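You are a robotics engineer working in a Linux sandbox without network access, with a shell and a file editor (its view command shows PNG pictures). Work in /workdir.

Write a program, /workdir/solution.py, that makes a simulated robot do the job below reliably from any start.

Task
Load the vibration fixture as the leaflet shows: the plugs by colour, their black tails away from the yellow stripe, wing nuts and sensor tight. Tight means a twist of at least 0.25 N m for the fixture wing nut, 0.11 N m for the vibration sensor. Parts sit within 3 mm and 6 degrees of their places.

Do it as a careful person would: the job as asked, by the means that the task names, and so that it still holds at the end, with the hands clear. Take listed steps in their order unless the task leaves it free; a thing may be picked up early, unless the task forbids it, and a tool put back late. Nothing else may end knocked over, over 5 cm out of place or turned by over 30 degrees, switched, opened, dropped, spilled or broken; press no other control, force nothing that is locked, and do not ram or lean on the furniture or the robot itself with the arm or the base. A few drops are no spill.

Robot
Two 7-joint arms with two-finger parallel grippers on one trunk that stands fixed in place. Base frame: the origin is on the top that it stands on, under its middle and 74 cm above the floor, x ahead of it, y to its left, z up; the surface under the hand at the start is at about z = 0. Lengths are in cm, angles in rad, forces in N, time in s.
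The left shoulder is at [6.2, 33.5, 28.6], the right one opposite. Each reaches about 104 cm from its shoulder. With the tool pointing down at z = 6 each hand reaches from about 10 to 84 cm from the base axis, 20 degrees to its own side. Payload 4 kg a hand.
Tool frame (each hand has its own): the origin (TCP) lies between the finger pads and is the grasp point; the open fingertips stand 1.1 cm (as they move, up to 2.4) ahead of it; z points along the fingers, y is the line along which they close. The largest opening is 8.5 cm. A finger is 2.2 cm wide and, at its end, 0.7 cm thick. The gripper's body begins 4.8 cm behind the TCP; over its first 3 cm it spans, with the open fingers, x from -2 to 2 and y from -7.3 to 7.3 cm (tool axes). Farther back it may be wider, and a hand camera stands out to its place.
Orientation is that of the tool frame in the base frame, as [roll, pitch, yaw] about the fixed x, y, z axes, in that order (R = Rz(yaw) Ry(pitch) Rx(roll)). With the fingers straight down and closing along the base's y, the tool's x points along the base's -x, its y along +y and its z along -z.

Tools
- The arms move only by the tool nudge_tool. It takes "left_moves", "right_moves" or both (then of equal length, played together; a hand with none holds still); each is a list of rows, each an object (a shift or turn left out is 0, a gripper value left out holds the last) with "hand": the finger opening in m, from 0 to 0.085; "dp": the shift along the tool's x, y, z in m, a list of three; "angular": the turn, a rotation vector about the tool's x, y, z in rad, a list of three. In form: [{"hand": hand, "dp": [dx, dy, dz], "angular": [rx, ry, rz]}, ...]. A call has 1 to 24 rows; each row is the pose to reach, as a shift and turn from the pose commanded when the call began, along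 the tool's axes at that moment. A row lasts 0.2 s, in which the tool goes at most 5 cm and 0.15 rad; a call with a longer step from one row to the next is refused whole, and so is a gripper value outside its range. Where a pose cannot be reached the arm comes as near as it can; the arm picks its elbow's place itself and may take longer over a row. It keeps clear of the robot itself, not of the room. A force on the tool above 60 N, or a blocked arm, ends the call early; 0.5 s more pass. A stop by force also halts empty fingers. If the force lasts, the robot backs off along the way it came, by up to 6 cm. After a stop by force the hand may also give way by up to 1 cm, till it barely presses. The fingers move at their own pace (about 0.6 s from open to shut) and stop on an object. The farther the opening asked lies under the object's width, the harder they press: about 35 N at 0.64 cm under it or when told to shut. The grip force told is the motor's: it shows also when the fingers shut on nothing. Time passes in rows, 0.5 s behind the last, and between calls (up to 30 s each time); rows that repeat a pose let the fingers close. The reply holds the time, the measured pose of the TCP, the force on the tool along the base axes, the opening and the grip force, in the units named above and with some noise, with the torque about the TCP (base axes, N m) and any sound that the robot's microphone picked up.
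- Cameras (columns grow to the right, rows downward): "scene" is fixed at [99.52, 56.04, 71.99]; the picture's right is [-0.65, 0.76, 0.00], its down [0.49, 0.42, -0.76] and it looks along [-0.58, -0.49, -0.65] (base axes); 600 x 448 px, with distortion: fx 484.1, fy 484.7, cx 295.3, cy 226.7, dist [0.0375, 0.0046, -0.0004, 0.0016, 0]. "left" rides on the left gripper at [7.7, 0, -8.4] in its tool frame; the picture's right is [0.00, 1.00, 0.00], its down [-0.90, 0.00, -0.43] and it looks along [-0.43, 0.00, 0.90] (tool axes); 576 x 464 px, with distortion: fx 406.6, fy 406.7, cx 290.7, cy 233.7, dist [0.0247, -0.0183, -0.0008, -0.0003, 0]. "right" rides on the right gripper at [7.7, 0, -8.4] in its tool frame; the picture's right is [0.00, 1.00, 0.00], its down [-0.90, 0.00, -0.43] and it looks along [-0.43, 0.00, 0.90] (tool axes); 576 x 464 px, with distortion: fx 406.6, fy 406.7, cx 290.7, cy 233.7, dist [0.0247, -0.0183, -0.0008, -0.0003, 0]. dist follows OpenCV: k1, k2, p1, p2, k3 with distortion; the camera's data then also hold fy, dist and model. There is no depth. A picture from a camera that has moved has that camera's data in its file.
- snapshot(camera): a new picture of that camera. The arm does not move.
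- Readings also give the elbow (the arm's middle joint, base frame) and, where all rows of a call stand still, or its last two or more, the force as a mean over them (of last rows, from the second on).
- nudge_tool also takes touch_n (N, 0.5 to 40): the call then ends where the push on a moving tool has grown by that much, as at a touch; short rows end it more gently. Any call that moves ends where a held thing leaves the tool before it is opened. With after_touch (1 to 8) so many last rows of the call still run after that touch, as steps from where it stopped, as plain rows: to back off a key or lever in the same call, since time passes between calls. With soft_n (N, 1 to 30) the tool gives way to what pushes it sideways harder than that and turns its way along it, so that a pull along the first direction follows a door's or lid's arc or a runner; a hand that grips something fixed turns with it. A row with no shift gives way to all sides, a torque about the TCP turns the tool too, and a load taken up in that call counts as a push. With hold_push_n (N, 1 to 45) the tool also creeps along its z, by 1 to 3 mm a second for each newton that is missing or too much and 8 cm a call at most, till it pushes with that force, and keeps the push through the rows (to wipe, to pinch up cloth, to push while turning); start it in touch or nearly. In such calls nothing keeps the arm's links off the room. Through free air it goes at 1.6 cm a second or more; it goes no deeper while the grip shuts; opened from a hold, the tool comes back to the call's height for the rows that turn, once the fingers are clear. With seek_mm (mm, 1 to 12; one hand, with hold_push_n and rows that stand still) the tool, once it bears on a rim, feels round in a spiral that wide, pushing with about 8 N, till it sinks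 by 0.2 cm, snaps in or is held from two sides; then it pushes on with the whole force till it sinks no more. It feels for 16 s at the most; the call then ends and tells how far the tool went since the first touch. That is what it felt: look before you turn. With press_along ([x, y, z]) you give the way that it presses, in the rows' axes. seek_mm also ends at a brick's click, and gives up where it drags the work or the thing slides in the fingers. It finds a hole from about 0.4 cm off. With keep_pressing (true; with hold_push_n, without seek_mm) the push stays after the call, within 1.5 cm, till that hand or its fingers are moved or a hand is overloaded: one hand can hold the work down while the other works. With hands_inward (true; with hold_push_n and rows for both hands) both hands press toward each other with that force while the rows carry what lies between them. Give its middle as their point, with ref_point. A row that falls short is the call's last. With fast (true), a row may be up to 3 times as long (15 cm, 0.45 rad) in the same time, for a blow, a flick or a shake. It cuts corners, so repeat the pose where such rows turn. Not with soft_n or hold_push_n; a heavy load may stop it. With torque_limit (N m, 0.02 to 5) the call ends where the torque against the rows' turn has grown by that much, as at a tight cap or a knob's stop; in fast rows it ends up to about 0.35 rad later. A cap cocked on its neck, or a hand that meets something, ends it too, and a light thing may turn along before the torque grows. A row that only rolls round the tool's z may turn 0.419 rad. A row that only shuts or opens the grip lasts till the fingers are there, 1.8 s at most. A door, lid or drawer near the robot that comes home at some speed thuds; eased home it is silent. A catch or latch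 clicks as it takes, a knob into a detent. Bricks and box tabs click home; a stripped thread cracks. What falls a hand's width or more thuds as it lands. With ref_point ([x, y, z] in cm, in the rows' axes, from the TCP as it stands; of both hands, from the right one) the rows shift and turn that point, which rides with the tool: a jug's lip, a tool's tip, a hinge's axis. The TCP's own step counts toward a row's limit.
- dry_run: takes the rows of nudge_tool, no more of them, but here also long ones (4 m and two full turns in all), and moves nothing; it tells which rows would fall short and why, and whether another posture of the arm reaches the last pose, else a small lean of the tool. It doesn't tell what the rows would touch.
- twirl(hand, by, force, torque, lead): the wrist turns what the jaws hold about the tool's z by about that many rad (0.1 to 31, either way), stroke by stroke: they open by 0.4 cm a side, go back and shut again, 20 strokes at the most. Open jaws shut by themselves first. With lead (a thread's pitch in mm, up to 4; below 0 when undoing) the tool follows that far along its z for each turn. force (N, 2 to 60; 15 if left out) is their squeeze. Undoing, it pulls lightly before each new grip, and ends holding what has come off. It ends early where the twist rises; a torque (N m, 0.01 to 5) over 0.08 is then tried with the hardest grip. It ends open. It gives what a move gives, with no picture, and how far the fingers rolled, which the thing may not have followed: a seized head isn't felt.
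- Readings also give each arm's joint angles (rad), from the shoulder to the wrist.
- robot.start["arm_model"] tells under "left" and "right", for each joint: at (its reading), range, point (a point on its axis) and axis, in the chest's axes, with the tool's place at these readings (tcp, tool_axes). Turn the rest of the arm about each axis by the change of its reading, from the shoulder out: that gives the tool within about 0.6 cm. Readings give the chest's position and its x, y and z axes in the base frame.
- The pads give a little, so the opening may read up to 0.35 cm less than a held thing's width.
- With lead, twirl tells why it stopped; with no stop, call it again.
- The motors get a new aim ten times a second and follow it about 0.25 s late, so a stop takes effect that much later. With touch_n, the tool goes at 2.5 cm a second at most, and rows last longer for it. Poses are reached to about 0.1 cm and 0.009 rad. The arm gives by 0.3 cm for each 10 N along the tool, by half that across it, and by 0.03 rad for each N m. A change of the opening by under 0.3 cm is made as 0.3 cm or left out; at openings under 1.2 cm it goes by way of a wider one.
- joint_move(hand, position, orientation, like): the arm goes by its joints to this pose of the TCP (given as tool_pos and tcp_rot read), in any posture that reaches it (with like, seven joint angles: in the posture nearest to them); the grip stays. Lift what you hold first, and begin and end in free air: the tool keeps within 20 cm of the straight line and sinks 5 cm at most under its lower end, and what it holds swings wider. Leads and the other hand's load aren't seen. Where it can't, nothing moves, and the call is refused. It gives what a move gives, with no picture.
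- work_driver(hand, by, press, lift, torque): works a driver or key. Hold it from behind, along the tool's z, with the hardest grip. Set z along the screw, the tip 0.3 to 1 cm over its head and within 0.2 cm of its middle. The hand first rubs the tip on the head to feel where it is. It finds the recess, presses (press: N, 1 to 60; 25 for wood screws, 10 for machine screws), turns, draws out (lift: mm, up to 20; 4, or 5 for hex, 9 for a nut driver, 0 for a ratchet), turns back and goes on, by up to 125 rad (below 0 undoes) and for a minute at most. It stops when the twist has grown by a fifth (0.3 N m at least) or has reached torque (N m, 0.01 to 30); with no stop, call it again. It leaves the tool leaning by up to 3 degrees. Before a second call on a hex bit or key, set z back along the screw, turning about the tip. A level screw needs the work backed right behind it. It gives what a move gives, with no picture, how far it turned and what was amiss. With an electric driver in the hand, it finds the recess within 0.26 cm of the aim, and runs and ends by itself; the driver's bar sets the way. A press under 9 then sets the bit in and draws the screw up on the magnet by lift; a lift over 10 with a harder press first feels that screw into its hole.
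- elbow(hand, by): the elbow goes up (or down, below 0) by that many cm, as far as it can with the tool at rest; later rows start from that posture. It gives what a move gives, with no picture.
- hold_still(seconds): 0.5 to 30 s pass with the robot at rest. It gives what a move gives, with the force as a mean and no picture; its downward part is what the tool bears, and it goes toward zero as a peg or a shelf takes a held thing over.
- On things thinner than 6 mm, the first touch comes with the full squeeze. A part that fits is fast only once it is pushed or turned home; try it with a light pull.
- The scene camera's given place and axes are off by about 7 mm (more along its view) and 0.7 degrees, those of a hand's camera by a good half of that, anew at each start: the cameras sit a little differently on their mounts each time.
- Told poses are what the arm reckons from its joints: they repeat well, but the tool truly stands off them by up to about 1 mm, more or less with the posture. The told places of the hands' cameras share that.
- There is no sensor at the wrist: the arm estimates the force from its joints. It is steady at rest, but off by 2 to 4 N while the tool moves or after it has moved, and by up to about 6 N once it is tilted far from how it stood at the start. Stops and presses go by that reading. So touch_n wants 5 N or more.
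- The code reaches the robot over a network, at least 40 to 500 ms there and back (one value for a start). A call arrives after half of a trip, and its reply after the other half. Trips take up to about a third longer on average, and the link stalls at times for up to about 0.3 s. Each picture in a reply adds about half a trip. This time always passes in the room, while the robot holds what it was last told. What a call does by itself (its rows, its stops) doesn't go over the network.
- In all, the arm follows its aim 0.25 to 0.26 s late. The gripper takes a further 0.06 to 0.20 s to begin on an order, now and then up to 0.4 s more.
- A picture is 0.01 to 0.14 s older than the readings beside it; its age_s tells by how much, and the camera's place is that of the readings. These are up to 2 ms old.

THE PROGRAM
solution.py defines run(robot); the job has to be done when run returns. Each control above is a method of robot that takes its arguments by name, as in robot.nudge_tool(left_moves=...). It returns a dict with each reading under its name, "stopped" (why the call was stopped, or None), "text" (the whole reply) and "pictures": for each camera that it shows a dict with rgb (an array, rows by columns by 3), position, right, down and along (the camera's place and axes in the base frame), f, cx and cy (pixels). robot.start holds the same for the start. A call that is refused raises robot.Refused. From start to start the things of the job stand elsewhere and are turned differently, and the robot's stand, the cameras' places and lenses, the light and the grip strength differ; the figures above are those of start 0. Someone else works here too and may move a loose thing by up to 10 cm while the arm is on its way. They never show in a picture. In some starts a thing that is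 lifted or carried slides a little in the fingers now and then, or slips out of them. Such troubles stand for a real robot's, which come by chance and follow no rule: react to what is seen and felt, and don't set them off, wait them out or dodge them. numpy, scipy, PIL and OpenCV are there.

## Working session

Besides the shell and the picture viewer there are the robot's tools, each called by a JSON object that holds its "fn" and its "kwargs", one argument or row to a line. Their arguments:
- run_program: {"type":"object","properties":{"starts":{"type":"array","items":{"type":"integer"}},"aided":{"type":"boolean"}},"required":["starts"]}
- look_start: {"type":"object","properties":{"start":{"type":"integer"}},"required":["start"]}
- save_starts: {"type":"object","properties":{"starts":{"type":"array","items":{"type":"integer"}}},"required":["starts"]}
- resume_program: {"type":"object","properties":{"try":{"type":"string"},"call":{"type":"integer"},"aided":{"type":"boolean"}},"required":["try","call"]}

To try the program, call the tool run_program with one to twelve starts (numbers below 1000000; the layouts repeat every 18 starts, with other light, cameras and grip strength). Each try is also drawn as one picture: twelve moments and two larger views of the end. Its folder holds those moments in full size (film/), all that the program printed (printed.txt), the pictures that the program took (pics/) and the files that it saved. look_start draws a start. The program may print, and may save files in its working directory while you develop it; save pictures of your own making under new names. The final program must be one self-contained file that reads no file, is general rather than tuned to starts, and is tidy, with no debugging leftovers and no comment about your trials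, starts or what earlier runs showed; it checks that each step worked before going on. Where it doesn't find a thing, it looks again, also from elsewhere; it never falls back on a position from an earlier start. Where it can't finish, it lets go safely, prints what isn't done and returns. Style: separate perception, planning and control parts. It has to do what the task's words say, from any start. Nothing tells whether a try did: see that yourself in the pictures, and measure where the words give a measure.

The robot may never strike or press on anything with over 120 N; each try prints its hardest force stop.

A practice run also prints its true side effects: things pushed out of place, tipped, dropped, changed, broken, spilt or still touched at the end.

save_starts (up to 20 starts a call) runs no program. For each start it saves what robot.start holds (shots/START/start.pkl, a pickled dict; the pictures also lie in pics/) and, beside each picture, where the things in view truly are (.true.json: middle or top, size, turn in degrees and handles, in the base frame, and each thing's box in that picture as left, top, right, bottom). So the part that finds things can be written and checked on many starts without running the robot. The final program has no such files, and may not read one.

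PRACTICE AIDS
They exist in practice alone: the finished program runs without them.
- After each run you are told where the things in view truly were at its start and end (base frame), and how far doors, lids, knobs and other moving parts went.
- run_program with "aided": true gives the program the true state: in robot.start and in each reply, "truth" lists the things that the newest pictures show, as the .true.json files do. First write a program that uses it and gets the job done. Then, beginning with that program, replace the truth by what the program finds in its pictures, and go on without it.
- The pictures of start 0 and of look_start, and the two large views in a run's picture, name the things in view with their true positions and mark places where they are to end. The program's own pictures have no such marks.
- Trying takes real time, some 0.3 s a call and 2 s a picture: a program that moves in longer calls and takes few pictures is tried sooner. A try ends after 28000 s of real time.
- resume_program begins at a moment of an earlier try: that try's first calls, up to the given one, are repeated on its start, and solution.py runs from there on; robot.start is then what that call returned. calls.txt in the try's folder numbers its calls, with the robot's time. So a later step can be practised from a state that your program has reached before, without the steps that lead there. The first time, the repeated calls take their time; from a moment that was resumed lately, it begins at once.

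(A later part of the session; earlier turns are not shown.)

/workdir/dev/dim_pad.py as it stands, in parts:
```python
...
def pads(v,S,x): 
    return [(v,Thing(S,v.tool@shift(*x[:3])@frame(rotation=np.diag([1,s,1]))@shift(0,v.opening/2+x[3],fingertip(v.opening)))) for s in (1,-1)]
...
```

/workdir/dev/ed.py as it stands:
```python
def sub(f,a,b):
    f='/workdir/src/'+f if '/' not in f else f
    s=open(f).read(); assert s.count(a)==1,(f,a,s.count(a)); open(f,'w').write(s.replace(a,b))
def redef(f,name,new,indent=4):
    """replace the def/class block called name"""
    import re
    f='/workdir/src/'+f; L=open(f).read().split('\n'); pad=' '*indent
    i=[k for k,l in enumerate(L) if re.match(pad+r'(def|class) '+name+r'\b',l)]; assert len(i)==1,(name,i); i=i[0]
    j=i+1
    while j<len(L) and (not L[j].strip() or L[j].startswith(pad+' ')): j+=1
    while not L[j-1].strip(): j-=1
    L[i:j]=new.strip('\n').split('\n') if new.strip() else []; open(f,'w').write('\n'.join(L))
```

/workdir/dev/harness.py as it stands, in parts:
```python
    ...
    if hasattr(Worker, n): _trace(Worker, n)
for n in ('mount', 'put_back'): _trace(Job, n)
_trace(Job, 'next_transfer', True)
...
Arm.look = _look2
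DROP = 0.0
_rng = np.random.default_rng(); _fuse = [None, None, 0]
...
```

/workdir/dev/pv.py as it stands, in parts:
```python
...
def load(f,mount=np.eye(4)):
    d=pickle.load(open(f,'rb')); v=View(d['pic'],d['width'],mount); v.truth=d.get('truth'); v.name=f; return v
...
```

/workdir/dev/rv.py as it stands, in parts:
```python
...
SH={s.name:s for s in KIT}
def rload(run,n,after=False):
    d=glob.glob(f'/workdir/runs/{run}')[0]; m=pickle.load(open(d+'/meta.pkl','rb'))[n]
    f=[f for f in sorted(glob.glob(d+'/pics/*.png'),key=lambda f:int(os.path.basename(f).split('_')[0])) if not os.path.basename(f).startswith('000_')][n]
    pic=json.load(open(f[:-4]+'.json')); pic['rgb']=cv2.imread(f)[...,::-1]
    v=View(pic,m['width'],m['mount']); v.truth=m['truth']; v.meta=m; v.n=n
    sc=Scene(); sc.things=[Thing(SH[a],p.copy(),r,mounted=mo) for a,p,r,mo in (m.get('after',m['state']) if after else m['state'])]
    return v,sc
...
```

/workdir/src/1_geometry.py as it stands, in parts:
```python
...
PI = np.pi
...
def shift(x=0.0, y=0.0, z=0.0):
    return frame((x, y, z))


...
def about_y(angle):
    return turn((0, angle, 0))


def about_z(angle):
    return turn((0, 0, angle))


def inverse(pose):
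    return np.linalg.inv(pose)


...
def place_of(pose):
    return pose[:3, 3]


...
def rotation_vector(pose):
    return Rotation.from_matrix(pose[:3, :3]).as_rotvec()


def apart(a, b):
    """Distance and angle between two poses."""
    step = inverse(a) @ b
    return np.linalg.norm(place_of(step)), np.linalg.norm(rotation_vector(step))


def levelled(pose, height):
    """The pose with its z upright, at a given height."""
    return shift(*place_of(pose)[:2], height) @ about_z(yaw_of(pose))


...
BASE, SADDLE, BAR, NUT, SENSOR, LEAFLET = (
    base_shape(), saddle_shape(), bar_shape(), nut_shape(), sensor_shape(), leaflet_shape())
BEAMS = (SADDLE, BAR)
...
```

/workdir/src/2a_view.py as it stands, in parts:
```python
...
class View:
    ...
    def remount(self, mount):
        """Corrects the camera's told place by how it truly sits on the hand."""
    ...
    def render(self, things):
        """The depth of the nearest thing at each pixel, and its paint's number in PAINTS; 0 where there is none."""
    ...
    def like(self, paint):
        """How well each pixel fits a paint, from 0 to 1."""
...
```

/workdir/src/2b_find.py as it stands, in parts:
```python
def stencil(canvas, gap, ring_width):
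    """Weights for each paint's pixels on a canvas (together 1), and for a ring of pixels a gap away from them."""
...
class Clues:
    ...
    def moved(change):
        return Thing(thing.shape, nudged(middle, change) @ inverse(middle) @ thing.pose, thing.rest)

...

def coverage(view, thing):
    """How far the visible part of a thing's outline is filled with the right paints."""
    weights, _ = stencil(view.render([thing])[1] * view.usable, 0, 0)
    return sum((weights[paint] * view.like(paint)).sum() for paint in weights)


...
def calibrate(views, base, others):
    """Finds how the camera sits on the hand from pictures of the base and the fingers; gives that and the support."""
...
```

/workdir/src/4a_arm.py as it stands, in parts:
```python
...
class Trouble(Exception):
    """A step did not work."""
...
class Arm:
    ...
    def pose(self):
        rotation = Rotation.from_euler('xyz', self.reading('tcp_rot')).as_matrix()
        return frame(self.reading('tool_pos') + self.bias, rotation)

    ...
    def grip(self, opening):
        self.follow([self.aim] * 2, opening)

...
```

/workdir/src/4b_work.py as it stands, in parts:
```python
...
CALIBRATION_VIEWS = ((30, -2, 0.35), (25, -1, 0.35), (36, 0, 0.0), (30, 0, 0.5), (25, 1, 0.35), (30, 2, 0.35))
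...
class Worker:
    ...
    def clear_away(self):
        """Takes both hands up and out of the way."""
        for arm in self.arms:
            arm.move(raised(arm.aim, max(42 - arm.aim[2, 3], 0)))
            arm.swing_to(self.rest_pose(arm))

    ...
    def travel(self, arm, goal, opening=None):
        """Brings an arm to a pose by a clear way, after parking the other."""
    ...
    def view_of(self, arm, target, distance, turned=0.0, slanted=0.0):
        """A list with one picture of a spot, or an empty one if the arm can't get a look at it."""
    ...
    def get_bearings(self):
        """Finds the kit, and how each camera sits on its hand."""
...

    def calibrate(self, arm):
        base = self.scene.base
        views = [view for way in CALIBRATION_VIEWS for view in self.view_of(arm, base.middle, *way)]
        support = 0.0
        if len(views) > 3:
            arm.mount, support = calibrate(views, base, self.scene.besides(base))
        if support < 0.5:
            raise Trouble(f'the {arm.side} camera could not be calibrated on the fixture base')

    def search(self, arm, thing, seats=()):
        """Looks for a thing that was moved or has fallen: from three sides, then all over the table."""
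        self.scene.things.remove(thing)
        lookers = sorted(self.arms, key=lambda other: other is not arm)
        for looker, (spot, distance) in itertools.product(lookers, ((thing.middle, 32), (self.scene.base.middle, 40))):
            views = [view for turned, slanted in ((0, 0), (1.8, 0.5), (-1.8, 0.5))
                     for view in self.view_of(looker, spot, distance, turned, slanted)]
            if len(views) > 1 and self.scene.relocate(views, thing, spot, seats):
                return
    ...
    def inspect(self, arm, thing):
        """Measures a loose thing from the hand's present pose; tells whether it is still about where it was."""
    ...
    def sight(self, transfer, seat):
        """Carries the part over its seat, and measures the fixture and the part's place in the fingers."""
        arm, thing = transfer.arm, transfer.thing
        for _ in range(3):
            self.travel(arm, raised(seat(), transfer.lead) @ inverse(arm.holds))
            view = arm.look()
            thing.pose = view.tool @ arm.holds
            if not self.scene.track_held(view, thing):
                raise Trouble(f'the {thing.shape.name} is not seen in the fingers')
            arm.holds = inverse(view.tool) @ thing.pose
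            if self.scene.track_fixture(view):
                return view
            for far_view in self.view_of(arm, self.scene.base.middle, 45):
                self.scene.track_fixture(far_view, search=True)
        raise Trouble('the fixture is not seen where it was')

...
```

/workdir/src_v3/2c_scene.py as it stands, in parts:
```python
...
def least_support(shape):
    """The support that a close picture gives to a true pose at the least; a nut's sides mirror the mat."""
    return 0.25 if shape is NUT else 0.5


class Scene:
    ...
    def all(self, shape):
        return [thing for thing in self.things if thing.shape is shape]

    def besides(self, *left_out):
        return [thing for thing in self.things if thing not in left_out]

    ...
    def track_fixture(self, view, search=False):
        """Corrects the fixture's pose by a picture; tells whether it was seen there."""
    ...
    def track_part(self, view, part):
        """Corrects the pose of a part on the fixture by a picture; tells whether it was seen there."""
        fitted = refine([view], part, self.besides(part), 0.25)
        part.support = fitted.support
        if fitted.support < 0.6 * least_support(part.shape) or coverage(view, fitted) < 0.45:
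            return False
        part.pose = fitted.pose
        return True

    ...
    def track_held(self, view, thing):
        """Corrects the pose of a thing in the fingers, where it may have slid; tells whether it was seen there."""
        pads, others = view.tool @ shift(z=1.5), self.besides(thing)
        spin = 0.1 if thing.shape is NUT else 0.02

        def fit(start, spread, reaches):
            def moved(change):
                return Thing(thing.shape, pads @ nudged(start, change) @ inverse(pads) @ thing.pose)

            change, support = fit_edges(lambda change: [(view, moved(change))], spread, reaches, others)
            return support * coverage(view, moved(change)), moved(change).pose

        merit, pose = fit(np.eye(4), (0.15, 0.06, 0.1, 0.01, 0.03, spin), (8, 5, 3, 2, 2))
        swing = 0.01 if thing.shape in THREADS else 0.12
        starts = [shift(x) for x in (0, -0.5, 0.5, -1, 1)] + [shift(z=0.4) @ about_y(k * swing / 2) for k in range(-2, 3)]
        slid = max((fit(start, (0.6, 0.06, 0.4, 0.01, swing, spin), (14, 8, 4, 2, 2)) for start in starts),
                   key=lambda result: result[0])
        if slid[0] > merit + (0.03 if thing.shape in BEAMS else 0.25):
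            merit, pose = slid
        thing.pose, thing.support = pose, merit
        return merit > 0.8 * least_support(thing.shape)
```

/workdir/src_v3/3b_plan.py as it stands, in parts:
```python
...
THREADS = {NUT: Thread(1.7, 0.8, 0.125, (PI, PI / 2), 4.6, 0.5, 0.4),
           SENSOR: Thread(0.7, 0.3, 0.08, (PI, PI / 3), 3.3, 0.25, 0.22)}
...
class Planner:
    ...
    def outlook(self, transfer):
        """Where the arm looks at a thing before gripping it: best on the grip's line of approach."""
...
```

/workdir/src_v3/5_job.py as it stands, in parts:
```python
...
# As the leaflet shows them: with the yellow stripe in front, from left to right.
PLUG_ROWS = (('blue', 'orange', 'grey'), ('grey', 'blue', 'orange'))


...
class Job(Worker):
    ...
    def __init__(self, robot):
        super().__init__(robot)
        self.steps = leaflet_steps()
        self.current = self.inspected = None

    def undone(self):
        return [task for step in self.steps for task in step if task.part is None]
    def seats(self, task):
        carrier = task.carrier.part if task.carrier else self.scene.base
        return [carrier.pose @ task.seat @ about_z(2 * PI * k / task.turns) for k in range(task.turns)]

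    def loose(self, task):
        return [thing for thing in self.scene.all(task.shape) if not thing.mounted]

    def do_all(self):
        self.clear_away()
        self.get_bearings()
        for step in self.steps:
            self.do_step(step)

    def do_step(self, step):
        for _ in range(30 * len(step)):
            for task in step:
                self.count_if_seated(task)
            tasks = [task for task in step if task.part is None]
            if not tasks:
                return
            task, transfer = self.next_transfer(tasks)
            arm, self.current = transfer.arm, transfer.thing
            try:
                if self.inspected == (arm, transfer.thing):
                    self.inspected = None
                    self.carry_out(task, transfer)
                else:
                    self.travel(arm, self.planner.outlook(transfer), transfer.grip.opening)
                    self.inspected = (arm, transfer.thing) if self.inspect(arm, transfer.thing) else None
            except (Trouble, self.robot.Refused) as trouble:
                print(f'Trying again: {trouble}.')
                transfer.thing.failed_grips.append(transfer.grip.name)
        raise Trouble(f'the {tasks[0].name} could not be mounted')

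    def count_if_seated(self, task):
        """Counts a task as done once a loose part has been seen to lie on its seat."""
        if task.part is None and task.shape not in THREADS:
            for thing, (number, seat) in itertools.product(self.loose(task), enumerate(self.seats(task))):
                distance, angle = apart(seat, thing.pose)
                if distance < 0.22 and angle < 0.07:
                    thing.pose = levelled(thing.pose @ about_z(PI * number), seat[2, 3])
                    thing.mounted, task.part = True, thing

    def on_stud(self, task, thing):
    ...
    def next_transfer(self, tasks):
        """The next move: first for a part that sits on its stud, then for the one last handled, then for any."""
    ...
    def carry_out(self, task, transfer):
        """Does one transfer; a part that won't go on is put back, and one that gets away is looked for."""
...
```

```bash
cd /workdir && cat > dev/held2.py <<'E'
__name__='x'
exec(open('/workdir/dev/pads.py').read())
import re
def mounts(run):
    f=f'/tmp/mounts_{run}.pkl'
    if os.path.exists(f): return pickle.load(open(f,'rb'))
    meta=pickle.load(open(f'/workdir/runs/{run}/meta.pkl','rb')); M={}
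    for side in ('right','left'):
        ns=[i for i,m in enumerate(meta) if m['side']==side and m['state'] and np.allclose(m['mount'],np.eye(4))]
        later=[m['mount'] for m in meta if m['side']==side and not np.allclose(m['mount'],np.eye(4))]
        if int(run[:3])>27: M[side]=later[0] if later else None; continue
        L=[rload(run,i) for i in ns]; sc=L[0][1]; M[side]=calibrate([l[0] for l in L],sc.base,sc.besides(sc.base))[0]
    pickle.dump(M,open(f,'wb')); return M
def held_cases(run,pat=''):
    for l in open(f'/workdir/runs/{run}/log.txt'):
        m=re.search(r'track_held v(\d+) <(.*?) (level|upright)',l)
        if m and re.search(pat,m[2]):
            v,sc=rload(run,int(m[1])); v.remount(mounts(run)[v.meta['side']]); exp=v.tool@v.meta['holds']
            t=min(sc.all(SH[m[2]]),key=lambda t:np.linalg.norm(place_of(t.pose)-place_of(exp))); t.pose=exp
            yield v,sc,t,l
if sys.argv[0].endswith('held2.py'):
  for run in sys.argv[2:]:
    line=run
    for v,sc,t,l in held_cases(run,sys.argv[1]):
        exp=t.pose; ok=sc.track_held(v,t); d=inverse(v.tool)@t.pose@inverse(exp)@v.tool; p=place_of(inverse(v.tool)@t.pose)-place_of(inverse(v.tool)@exp)
        line+=f'\n   v{v.n} {t.shape.name[:6]} {"" if ok else "NO "}{t.support:.2f} {np.round(p,2)} y={place_of(inverse(v.tool)@t.pose)[1]:+.2f} r{np.round(np.degrees(rotation_vector(d)),0)}'
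    print(line,flush=True)
E
(python dev/held2.py 'nut|sensor' 027_start13 > /tmp/p1.txt 2>&1 & python dev/held2.py 'nut|sensor' 027_start2 027_start7 027_start15 > /tmp/p2.txt 2>&1; wait); cat /tmp/p1.txt /tmp/p2.txt
```

```text
027_start13
   v60 wing n 0.59 [-0.09  0.02 -0.04] y=+0.02 r[-0. -0. -0.]
   v70 wing n NO 0.17 [-0.09 -0.   -0.04] y=-0.00 r[-0. -0.  1.]
   v73 wing n 0.60 [-0.01 -0.01 -0.  ] y=-0.01 r[-0.  0. -0.]
   v77 sensor 0.51 [0.04 0.01 0.05] y=+0.01 r[-0. -1.  0.]
   v79 sensor 0.52 [-0.09  0.   -0.01] y=+0.00 r[-0. -0.  0.]
   v81 sensor 0.49 [-0.06  0.01 -0.01] y=+0.01 r[ 0. -0. -0.]
   v86 sensor 0.51 [-0.02  0.02  0.04] y=+0.02 r[ 0. -1.  0.]
   v88 sensor 0.51 [-0.13  0.01 -0.03] y=+0.01 r[ 0. -0.  0.]
   v90 sensor 0.51 [-0.06  0.01 -0.  ] y=+0.01 r[ 0. -0. -0.]
   v92 sensor 0.53 [-0.03 -0.    0.  ] y=-0.00 r[-0. -0.  0.]
   v99 sensor 0.52 [-0.08 -0.   -0.01] y=-0.00 r[-0. -0.  0.]
   v107 sensor 0.50 [-0.09  0.01 -0.  ] y=+0.01 r[ 0. -0.  0.]
027_start2
   v58 wing n 0.51 [ 0.01 -0.    0.02] y=-0.00 r[-0.  0.  0.]
   v66 wing n 0.64 [ 0.03 -0.    0.04] y=-0.00 r[0. 0. 0.]
   v75 sensor NO 0.29 [-0.05  0.    0.01] y=+0.00 r[ 0. -0.  0.]
027_start7
   v53 wing n 0.71 [-0.01  0.   -0.01] y=+0.00 r[-0.  0. -0.]
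   v74 wing n 0.56 [-0.04 -0.01 -0.02] y=-0.01 r[0. 0. 0.]
   v83 sensor 0.58 [ 0.01 -0.01  0.02] y=-0.01 r[-0. -0.  0.]
027_start15
   v54 wing n 0.57 [-0.05  0.01 -0.03] y=+0.01 r[-0.  0.  0.]
   v60 wing n 0.77 [-0.06 -0.01 -0.04] y=-0.01 r[-0.  0.  0.]
   v69 sensor 0.49 [ 0.   -0.   -0.03] y=-0.00 r[ 0.  0. -0.]
```

```bash
cd /workdir && (python dev/held2.py 'plug|saddle|bar' 027_start13 027_start2 026_start4 > /tmp/p1.txt 2>&1 & python dev/held2.py 'plug|saddle|bar' 027_start7 027_start15 026_start11 > /tmp/p2.txt 2>&1; wait); cat /tmp/p1.txt /tmp/p2.txt | sed -E 's/ y=[-+.0-9]+//' | tr -s ' ' | paste - - | cut -c1-140; grep -h "track_part" runs/027*/log.txt | sed -E 's/.*<([a-z ]+) (level|upright).*-> (True|False).*sup([0-9.]+).*/\1 \3 \4/' | sort | awk '{k=$1" "$(NF-1); a[k]=a[k]" "$NF} END{for(k in a) print k, a[k]}'; grep -h "track_fixture" runs/027*/log.txt | sed -E 's/.*sup([0-9.]+).*/\1/' | sort | head -20 | tr '\n' ' '
```

```text
027_start13	 v21 saddle 0.96 [-0.04 -0.01 -0.15] r[0. 0. 0.]
 v24 blue p 0.78 [-0.06 0.05 -0.06] r[-0. -0. -1.]	 v27 orange 0.93 [-0.05 -0.02 -0.02] r[-0. 0. 1.]
 v34 grey p 0.80 [-0.07 -0.05 -0.01] r[ 0. -0. -1.]	 v41 saddle 0.91 [ 0.04 0. -0.07] r[ 0. 0. -0.]
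 v44 grey p 0.73 [-0.02 -0.02 0. ] r[ 0. -1. -0.]	 v47 blue p 0.94 [-0.16 -0. 0.11] r[-0. 2. 0.]
 v50 orange 0.93 [-0.08 0. -0.01] r[-0. 0. 0.]	 v53 clamp 0.94 [-0.01 -0.01 -0.08] r[0. 1. 0.]
 v54 clamp 0.96 [0.04 0.04 0.02] r[0. 0. 0.]	027_start2
 v22 saddle 0.94 [ 0.02 -0. -0.02] r[ 0. 0. -0.]	 v25 blue p 0.94 [-0.06 0.02 0.01] r[-0. 0. -0.]
 v28 orange 0.85 [ 0.02 -0.02 0.13] r[-0. -0. -1.]	 v31 grey p 0.92 [-0.04 0.02 -0.02] r[-0. -0. -0.]
 v40 saddle 0.94 [-0.04 0. -0.04] r[ 0. 1. -0.]	 v43 grey p 0.79 [-0.12 0.07 0.15] r[ 0. -0. 1.]
 v46 blue p 0.66 [0.04 0.03 0.14] r[-0. 1. -0.]	 v49 orange 0.87 [ 0.01 -0.02 0.12] r[ 0. -0. -1.]
 v52 clamp 0.93 [-0.03 0.01 0.19] r[-0. 0. 0.]	026_start4
 v24 saddle 0.95 [ 0. 0.01 -0.1 ] r[ 0. 0. -0.]	 v53 blue p 0.80 [ 0.07 -0.02 0.03] r[-0. -1. 0.]
 v56 orange 0.85 [-0.08 -0.04 -0.06] r[-0. -0. -0.]	 v85 orange 0.63 [ 0.02 -0.16 -0.04] r[-0. 0. -1.]
 v87 orange 0.49 [-0.03 0.08 -0.07] r[-0. 1. 1.]	 v88 orange NO 0.08 [-0.01 -0.06 -0.04] r[-0. 0. -1.]
 v116 orange 0.79 [-0.02 0.07 -0.08] r[-0. -0. 1.]	 v117 orange NO 0.16 [-0.02 -0.06 0. ] r[ 0. -0. -1.]
 v119 orange NO 0.13 [-0.02 0.04 -0.01] r[-0. -0. -0.]	 v121 orange NO 0.34 [-0.1 0.02 -0.01] r[0. 0. 0.]
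 v123 orange NO 0.05 [-0.05 -0. -0.06] r[ 0. -1. 0.]	 v125 orange NO 0.34 [-0.07 -0.08 0.06] r[ 0. -1. -1.]
 v153 orange 0.81 [ 0.02 0.07 -0.06] r[ 0. -0. 1.]	 v154 orange NO 0.17 [-0.04 0.01 0.01] r[ 0. -0. 0.]
 v156 orange 0.40 [-0.03 -0.08 -0.06] r[ 0. -1. 1.]	 v157 orange NO 0.16 [-0.01 -0.01 -0.02] r[-0. -0. 0.]
 v159 orange 0.81 [ 0. 0.08 -0.09] r[-0. -0. 0.]	 v160 orange NO 0.16 [ 0.02 -0.02 -0.02] r[ 0. -0. 0.]
 v162 orange 0.78 [-0.01 -0.01 -0.04] r[-0. -0. 0.]	 v163 orange NO 0.20 [-0. -0.01 -0.02] r[ 0. -0. -0.]
 v165 orange 0.83 [-0.01 0.02 -0.1 ] r[-0. -0. 1.]	 v166 orange NO 0.15 [ 0.01 -0.02 0.01] r[ 0. -0. 0.]
 v168 orange 0.62 [ 0.01 -0.07 0.04] r[-0. 0. 1.]	 v169 orange NO 0.18 [-0.02 0.01 -0.03] r[ 0. -0. -0.]
 v171 orange 0.54 [-0.01 0.13 -0.09] r[-0. 1. 1.]	 v172 orange NO 0.21 [0.06 0.03 0. ] r[-0. -0. 0.]
 v173 orange NO 0.09 [-0.02 0.02 0. ] r[ 0. -0. 0.]	 v175 orange 0.47 [-0.03 0.08 -0.06] r[ 0. -1. -1.]
 v176 orange NO 0.26 [-0.07 0.01 -0.06] r[ 0. -0. -0.]	 v178 orange 0.53 [-0.01 0.12 -0.1 ] r[0. 1. 1.]
 v179 orange NO 0.09 [ 0.02 0. -0. ] r[ 0. 0. -0.]	 v181 orange 0.50 [-0.04 -0.01 -0.04] r[-0. -0. 0.]
 v182 orange NO 0.17 [ 0.01 0. -0.03] r[ 0. -0. 0.]	 v184 orange 0.75 [-0.02 0.07 -0.08] r[-0. -0. 1.]
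 v185 orange NO 0.10 [ 0.04 -0.02 -0.01] r[-0. 0. -0.]	 v187 orange 0.89 [-0.03 -0.01 -0.05] r[ 0. -0. 1.]
 v188 orange NO 0.27 [-0.06 -0.02 -0.08] r[ 0. -1. 0.]	 v189 orange 0.54 [ 0.02 -0.01 -0.06] r[ 0. -1. -0.]
 v190 orange 0.45 [0.01 0.02 0. ] r[ 0. -0. -0.]	 v192 orange 0.83 [-0. 0.12 -0.09] r[-0. -0. 1.]
 v193 orange NO 0.15 [ 0.06 -0.04 -0. ] r[-0. 0. -0.]	 v195 orange 0.50 [-0.01 -0.05 -0.03] r[ 0. -0. 1.]
 v196 orange NO 0.17 [-0.04 0. -0.07] r[-0. -1. -0.]	 v198 orange 0.86 [-0.07 -0.01 -0.05] r[ 0. -0. -1.]
 v199 orange NO 0.07 [ 0.01 -0.05 0.01] r[ 0. -0. -1.]	 v201 orange NO 0.37 [-0.1 -0.1 -0.02] r[-0. 0. -1.]
 v203 orange 0.46 [-0.05 -0.17 -0.04] r[ 0. 0. -2.]	 v204 orange NO 0.13 [0.12 0. 0.05] r[ 0. -0. -0.]
 v206 orange 0.44 [-0.08 -0.05 -0.04] r[-0. 0. -0.]	 v207 orange NO 0.04 [-0.01 0. 0.02] r[ 0. -0. 0.]
 v209 orange 0.45 [-0.08 -0.12 -0.03] r[ 0. 0. -1.]	 v210 orange NO 0.12 [ 0.09 0.01 -0.02] r[ 0. 0. -0.]
 v212 orange NO 0.38 [-0.08 -0.06 -0.06] r[-0. 0. -0.]	 v213 orange NO 0.03 [-0.02 0.04 0.02] r[ 0. -0. 0.]
 v215 orange 0.50 [-0.09 -0.11 -0.03] r[-0. 0. -1.]	 v217 orange 0.61 [-0.08 -0.09 0.02] r[-0. -0. -0.]
 v219 orange 0.72 [-0.1 -0.07 -0.02] r[-0. 0. 0.]	 v222 orange 0.81 [-0.08 0.01 -0.19] r[-0. 2. -1.]
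 v224 orange 0.82 [-0.11 -0.01 -0.1 ] r[-0. 2. -1.]	 v226 orange 0.63 [-0.14 -0.05 -0.08] r[-0. 2. -1.]
 v229 orange 0.80 [-0.08 -0. -0.04] r[ 0. -0. -1.]	 v231 orange 0.81 [-0.1 -0.04 0.01] r[ 0. -1. -1.]
 v233 orange 0.68 [-0.05 -0.03 0.07] r[ 0. -1. 0.]	027_start7
 v22 saddle 0.96 [-0.01 -0. -0.11] r[ 0. 0. -0.]	 v25 blue p 0.91 [-0.02 0.04 -0.01] r[-0. -0. 1.]
 v28 orange 0.89 [-0.06 -0.06 -0.07] r[ 0. -0. -1.]	 v31 grey p 0.83 [-0.06 -0.06 0.01] r[-0. -0. -1.]
 v34 saddle 0.97 [ 0. 0.01 -0.1 ] r[ 0. 1. -0.]	 v38 grey p 0.88 [-0.1 0.04 -0.07] r[-0. 0. 1.]
 v41 blue p 0.94 [-0.05 0.01 -0.05] r[-0. -0. 0.]	 v44 orange 0.84 [-0.05 -0.06 -0.03] r[ 0. -0. 1.]
 v47 clamp 0.92 [-0.03 -0.01 0. ] r[-0. 0. 0.]	027_start15
 v22 saddle 0.93 [-0.12 -0.01 -0.06] r[0. 1. 0.]	 v25 blue p 0.93 [-0.05 -0.02 -0.02] r[-0. 0. 0.]
 v28 orange 0.92 [-0.11 -0.04 -0.04] r[-0. 0. 1.]	 v31 grey p 0.88 [ 0. -0.02 -0.06] r[ 0. -0. -0.]
 v35 saddle 0.92 [-0.15 -0.01 -0.12] r[ 0. -0. 0.]	 v36 saddle 0.92 [0.03 0.01 0.04] r[ 0. 1. -0.]
 v39 grey p 0.88 [ 0.07 0.02 -0.06] r[-0. -0. 0.]	 v42 blue p 0.80 [-0.02 -0.02 -0.04] r[-0. -0. -0.]
 v45 orange 0.88 [-0. -0.09 -0.07] r[ 0. -0. -2.]	 v48 clamp 0.92 [-0.01 -0. -0. ] r[-0. 0. 0.]
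026_start11	 v22 saddle 0.91 [ 0.04 0.02 -0.08] r[-0. 1. 0.]
 v25 blue p 0.70 [ 0.05 -0.02 -0.04] r[ 0. -1. 1.]	 v28 orange 0.64 [ 0.03 -0.01 -0.07] r[ 0. -1. 1.]
 v31 grey p 0.77 [ 0.08 -0. -0.08] r[-0. 0. -1.]	 v41 saddle 0.57 [ 0.14 0.03 -0.13] r[-0. 1. -2.]
 v44 grey p 0.94 [-0.04 0.02 -0.09] r[ 0. -0. 0.]	 v47 blue p 0.49 [-0.06 -0.01 -0.04] r[ 0. -0. -0.]
 v49 blue p 0.45 [ 0. -0.02 -0.04] r[-0. -0. -0.]	 v53 orange NO 0.15 [-0.01 -0.05 -0.02] r[-0. -0. 0.]
 v55 orange 0.84 [-0.01 0.06 -0.11] r[-0. 0. 1.]	 v58 clamp 0.89 [ 0. -0.05 -0.1 ] r[ 0. 1. -0.]
blue True  0.59 0.69 0.69 0.76 0.81 0.82 0.85 0.85
grey True  0.51 0.62 0.64 0.65 0.67 0.68 0.83 0.87
saddle True  0.55 0.60 0.62 0.63 0.64 0.66 0.67 0.67 0.69 0.70 0.70 0.72 0.73 0.73 0.74 0.74 0.75 0.76 0.76 0.76 0.77 0.78 0.78 0.79 0.79 0.80 0.80 0.81 0.81 0.81 0.81 0.82 0.82 0.83 0.84 0.85 0.85 0.85 0.86 0.86 0.86 0.87 0.87 0.88 0.89 0.89 0.90 0.91 0.91 0.93 0.93 0.94 0.96
clamp True  0.65 0.71 0.81 0.82 0.86 0.89 0.92 0.93 0.96 0.99
saddle False  0.58 0.70 0.72
orange True  0.61 0.66 0.75 0.79 0.87 0.87 0.91 0.91
0.52 0.53 0.54 0.55 0.57 0.58 0.58 0.59 0.62 0.63 0.64 0.64 0.64 0.65 0.66 0.66 0.66 0.66 0.67 0.67 
```

```bash
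cd /workdir && python - <<'E'
exec(open('dev/ed.py').read())
redef('2b_find.py','coverage','''
def coverage(view, thing, others=()):
    """How far the visible part of a thing's outline is filled with the right paints."""
    depth, canvas = view.render([thing])
    weights, _ = stencil(canvas * (view.usable & (depth < view.render(others)[0] + 0.2)), 0, 0)
    return sum((weights[paint] * view.like(paint)).sum() for paint in weights)
''',0)
sub('2c_scene.py','coverage(view, fitted) < 0.45','coverage(view, fitted, self.besides(part)) < 0.5')
sub('2c_scene.py','''        starts = [shift(x) for x in (0, -0.5, 0.5, -1, 1)] + [shift(z=0.4) @ about_y(k * swing / 2) for k in range(-2, 3)]
''','''        starts = [shift(x) for x in (0, -0.5, 0.5, -1, 1)]
        starts += [about_z(k * spin * 1.5) if thing.shape is NUT else shift(z=0.4) @ about_y(k * swing / 2)
                   for k in range(-2, 3)]
''')
sub('2c_scene.py','return merit > 0.8 * least_support(thing.shape)','return merit > (0.15 if thing.shape in THREADS else 0.35)')
redef('4b_work.py','calibrate','''
    def calibrate(self, arm):
        base = self.scene.base
        for _ in range(3):
            views = [view for way in CALIBRATION_VIEWS for view in self.view_of(arm, base.middle, *way)]
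            mount, support = calibrate(views, base, self.scene.besides(base)) if len(views) > 3 else (None, 0.0)
            if support > 0.4:
                arm.mount = mount
                return
            self.find_fixture(arm)
        raise Trouble(f'the {arm.side} camera could not be calibrated on the fixture base')

    def find_fixture(self, arm):
        """Looks for the fixture from farther off, in case it was moved."""
        for view in self.view_of(arm, self.scene.base.middle, 45):
            self.scene.track_fixture(view, search=True)
''')
sub('4b_work.py','''            for far_view in self.view_of(arm, self.scene.base.middle, 45):
                self.scene.track_fixture(far_view, search=True)
''','''            self.find_fixture(arm)
''')
redef('5_job.py','do_all','''
    def do_all(self):
        self.clear_away()
        self.get_bearings()
        for _ in range(MOST_ROUNDS):
            tasks = self.open_tasks()
            if not tasks:
                return
            try:
                self.work_on(*self.next_transfer(tasks))
            except self.robot.Refused as refusal:
                print(f'Trying again: {refusal}.')
        raise Trouble('too many attempts were needed')

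    def open_tasks(self):
        """The undone tasks of the first step that has any."""
        for step in self.steps:
            for task in step:
                self.count_if_seated(task)
            tasks = [task for task in step if task.part is None]
            if tasks:
                return tasks
        return []
''')
redef('5_job.py','do_step','''
    def work_on(self, task, transfer):
        """Takes a close look at the part, so that the transfer can be planned anew; after that, carries it out."""
        arm, thing = transfer.arm, transfer.thing
        inspected, self.inspected, self.current = self.inspected == (arm, thing), None, thing
        try:
            if inspected:
                self.carry_out(task, transfer)
            elif thing.shape not in BEAMS or self.plugs_lie_right(arm):
                self.travel(arm, self.planner.outlook(transfer), transfer.grip.opening)
                self.inspected = (arm, thing) if self.inspect(arm, thing) else None
        except Trouble as trouble:
            print(f'Trying again: {trouble}.')
            thing.failed_grips.append(transfer.grip.name)

    def plugs_lie_right(self, arm):
        """Looks at the top row of plugs before it is covered; a plug that has left its pocket is to do again."""
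        row = [step for step in self.steps if all(task.part for task in step)][-1:]
        doubted = [task for step in row for task in step]
        for turned in (0.0, 1.6):
            for view in self.view_of(arm, self.scene.base.middle, 30, turned) if doubted else ():
                self.scene.track_fixture(view)
                doubted = [task for task in doubted if not self.seen_seated(view, task)]
        parts = [task.part for task in doubted]
        for task, part in zip(doubted, parts):
            task.part, part.mounted = None, False
        for task, part in zip(doubted, parts):
            self.search(arm, part, self.seats(task)[:1])
        return not doubted

    def seen_seated(self, view, task):
        return self.scene.track_part(view, task.part) and self.seat_number(task, task.part) is not None

    def seat_number(self, task, thing):
        """Which of the task's equivalent seats a thing lies on, if any."""
        misses = [apart(seat, thing.pose) for seat in self.seats(task)]
        return next((number for number, (way, angle) in enumerate(misses) if way < 0.22 and angle < 0.07), None)
''')
redef('5_job.py','count_if_seated','''
    def count_if_seated(self, task):
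        """Counts a task as done once a loose part has been seen to lie on its seat."""
        for thing in self.loose(task) if task.shape not in THREADS else ():
            number = self.seat_number(task, thing)
            if number is not None and task.part is None:
                thing.pose = levelled(thing.pose @ about_z(PI * number), self.seats(task)[0][2, 3])
                thing.mounted, task.part = True, thing
''')
sub('5_job.py',"PLUG_ROWS = (('blue', 'orange', 'grey'), ('grey', 'blue', 'orange'))","PLUG_ROWS = (('blue', 'orange', 'grey'), ('grey', 'blue', 'orange'))\nMOST_ROUNDS = 160")
sub('/workdir/dev/harness.py',"for n in ('mount', 'put_back')","for n in ('mount', 'put_back', 'plugs_lie_right')")
sub('/workdir/dev/harness.py',"DROP = 0.0","DROP = 0.3")
E
./build.sh dev; python dev/held2.py 'nut' 027_start13
```

```text
2258 lines
027_start13
   v60 wing n 0.59 [-0.09  0.02 -0.04] y=+0.02 r[-0. -0. -0.]
   v70 wing n 0.43 [-0.03 -0.03 -0.13] y=-0.03 r[-0.  0. -9.]
   v73 wing n 0.60 [-0.01 -0.01 -0.  ] y=-0.01 r[-0.  0. -0.]
```

```bash
cd /workdir && python - <<'E'
exec(open('dev/ed.py').read())
sub('5_job.py','''            if inspected:
                self.carry_out(task, transfer)
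            elif thing.shape not in BEAMS or self.plugs_lie_right(arm):
''','''            if inspected:
                self.reviewed = False
                self.carry_out(task, transfer)
            elif thing.shape in BEAMS and thing.on_mat and not self.reviewed:
                self.reviewed = True
                self.review_plugs(arm)
            else:
''')
sub('5_job.py','def plugs_lie_right','def review_plugs')
sub('5_job.py','''        return not doubted
''','')
sub('5_job.py','''        self.current = self.inspected = None
''','''        self.current = self.inspected = None
        self.reviewed = False
''')
sub('/workdir/dev/harness.py',"'plugs_lie_right'","'review_plugs'")
E
./build.sh dev
```

```text
2262 lines
```

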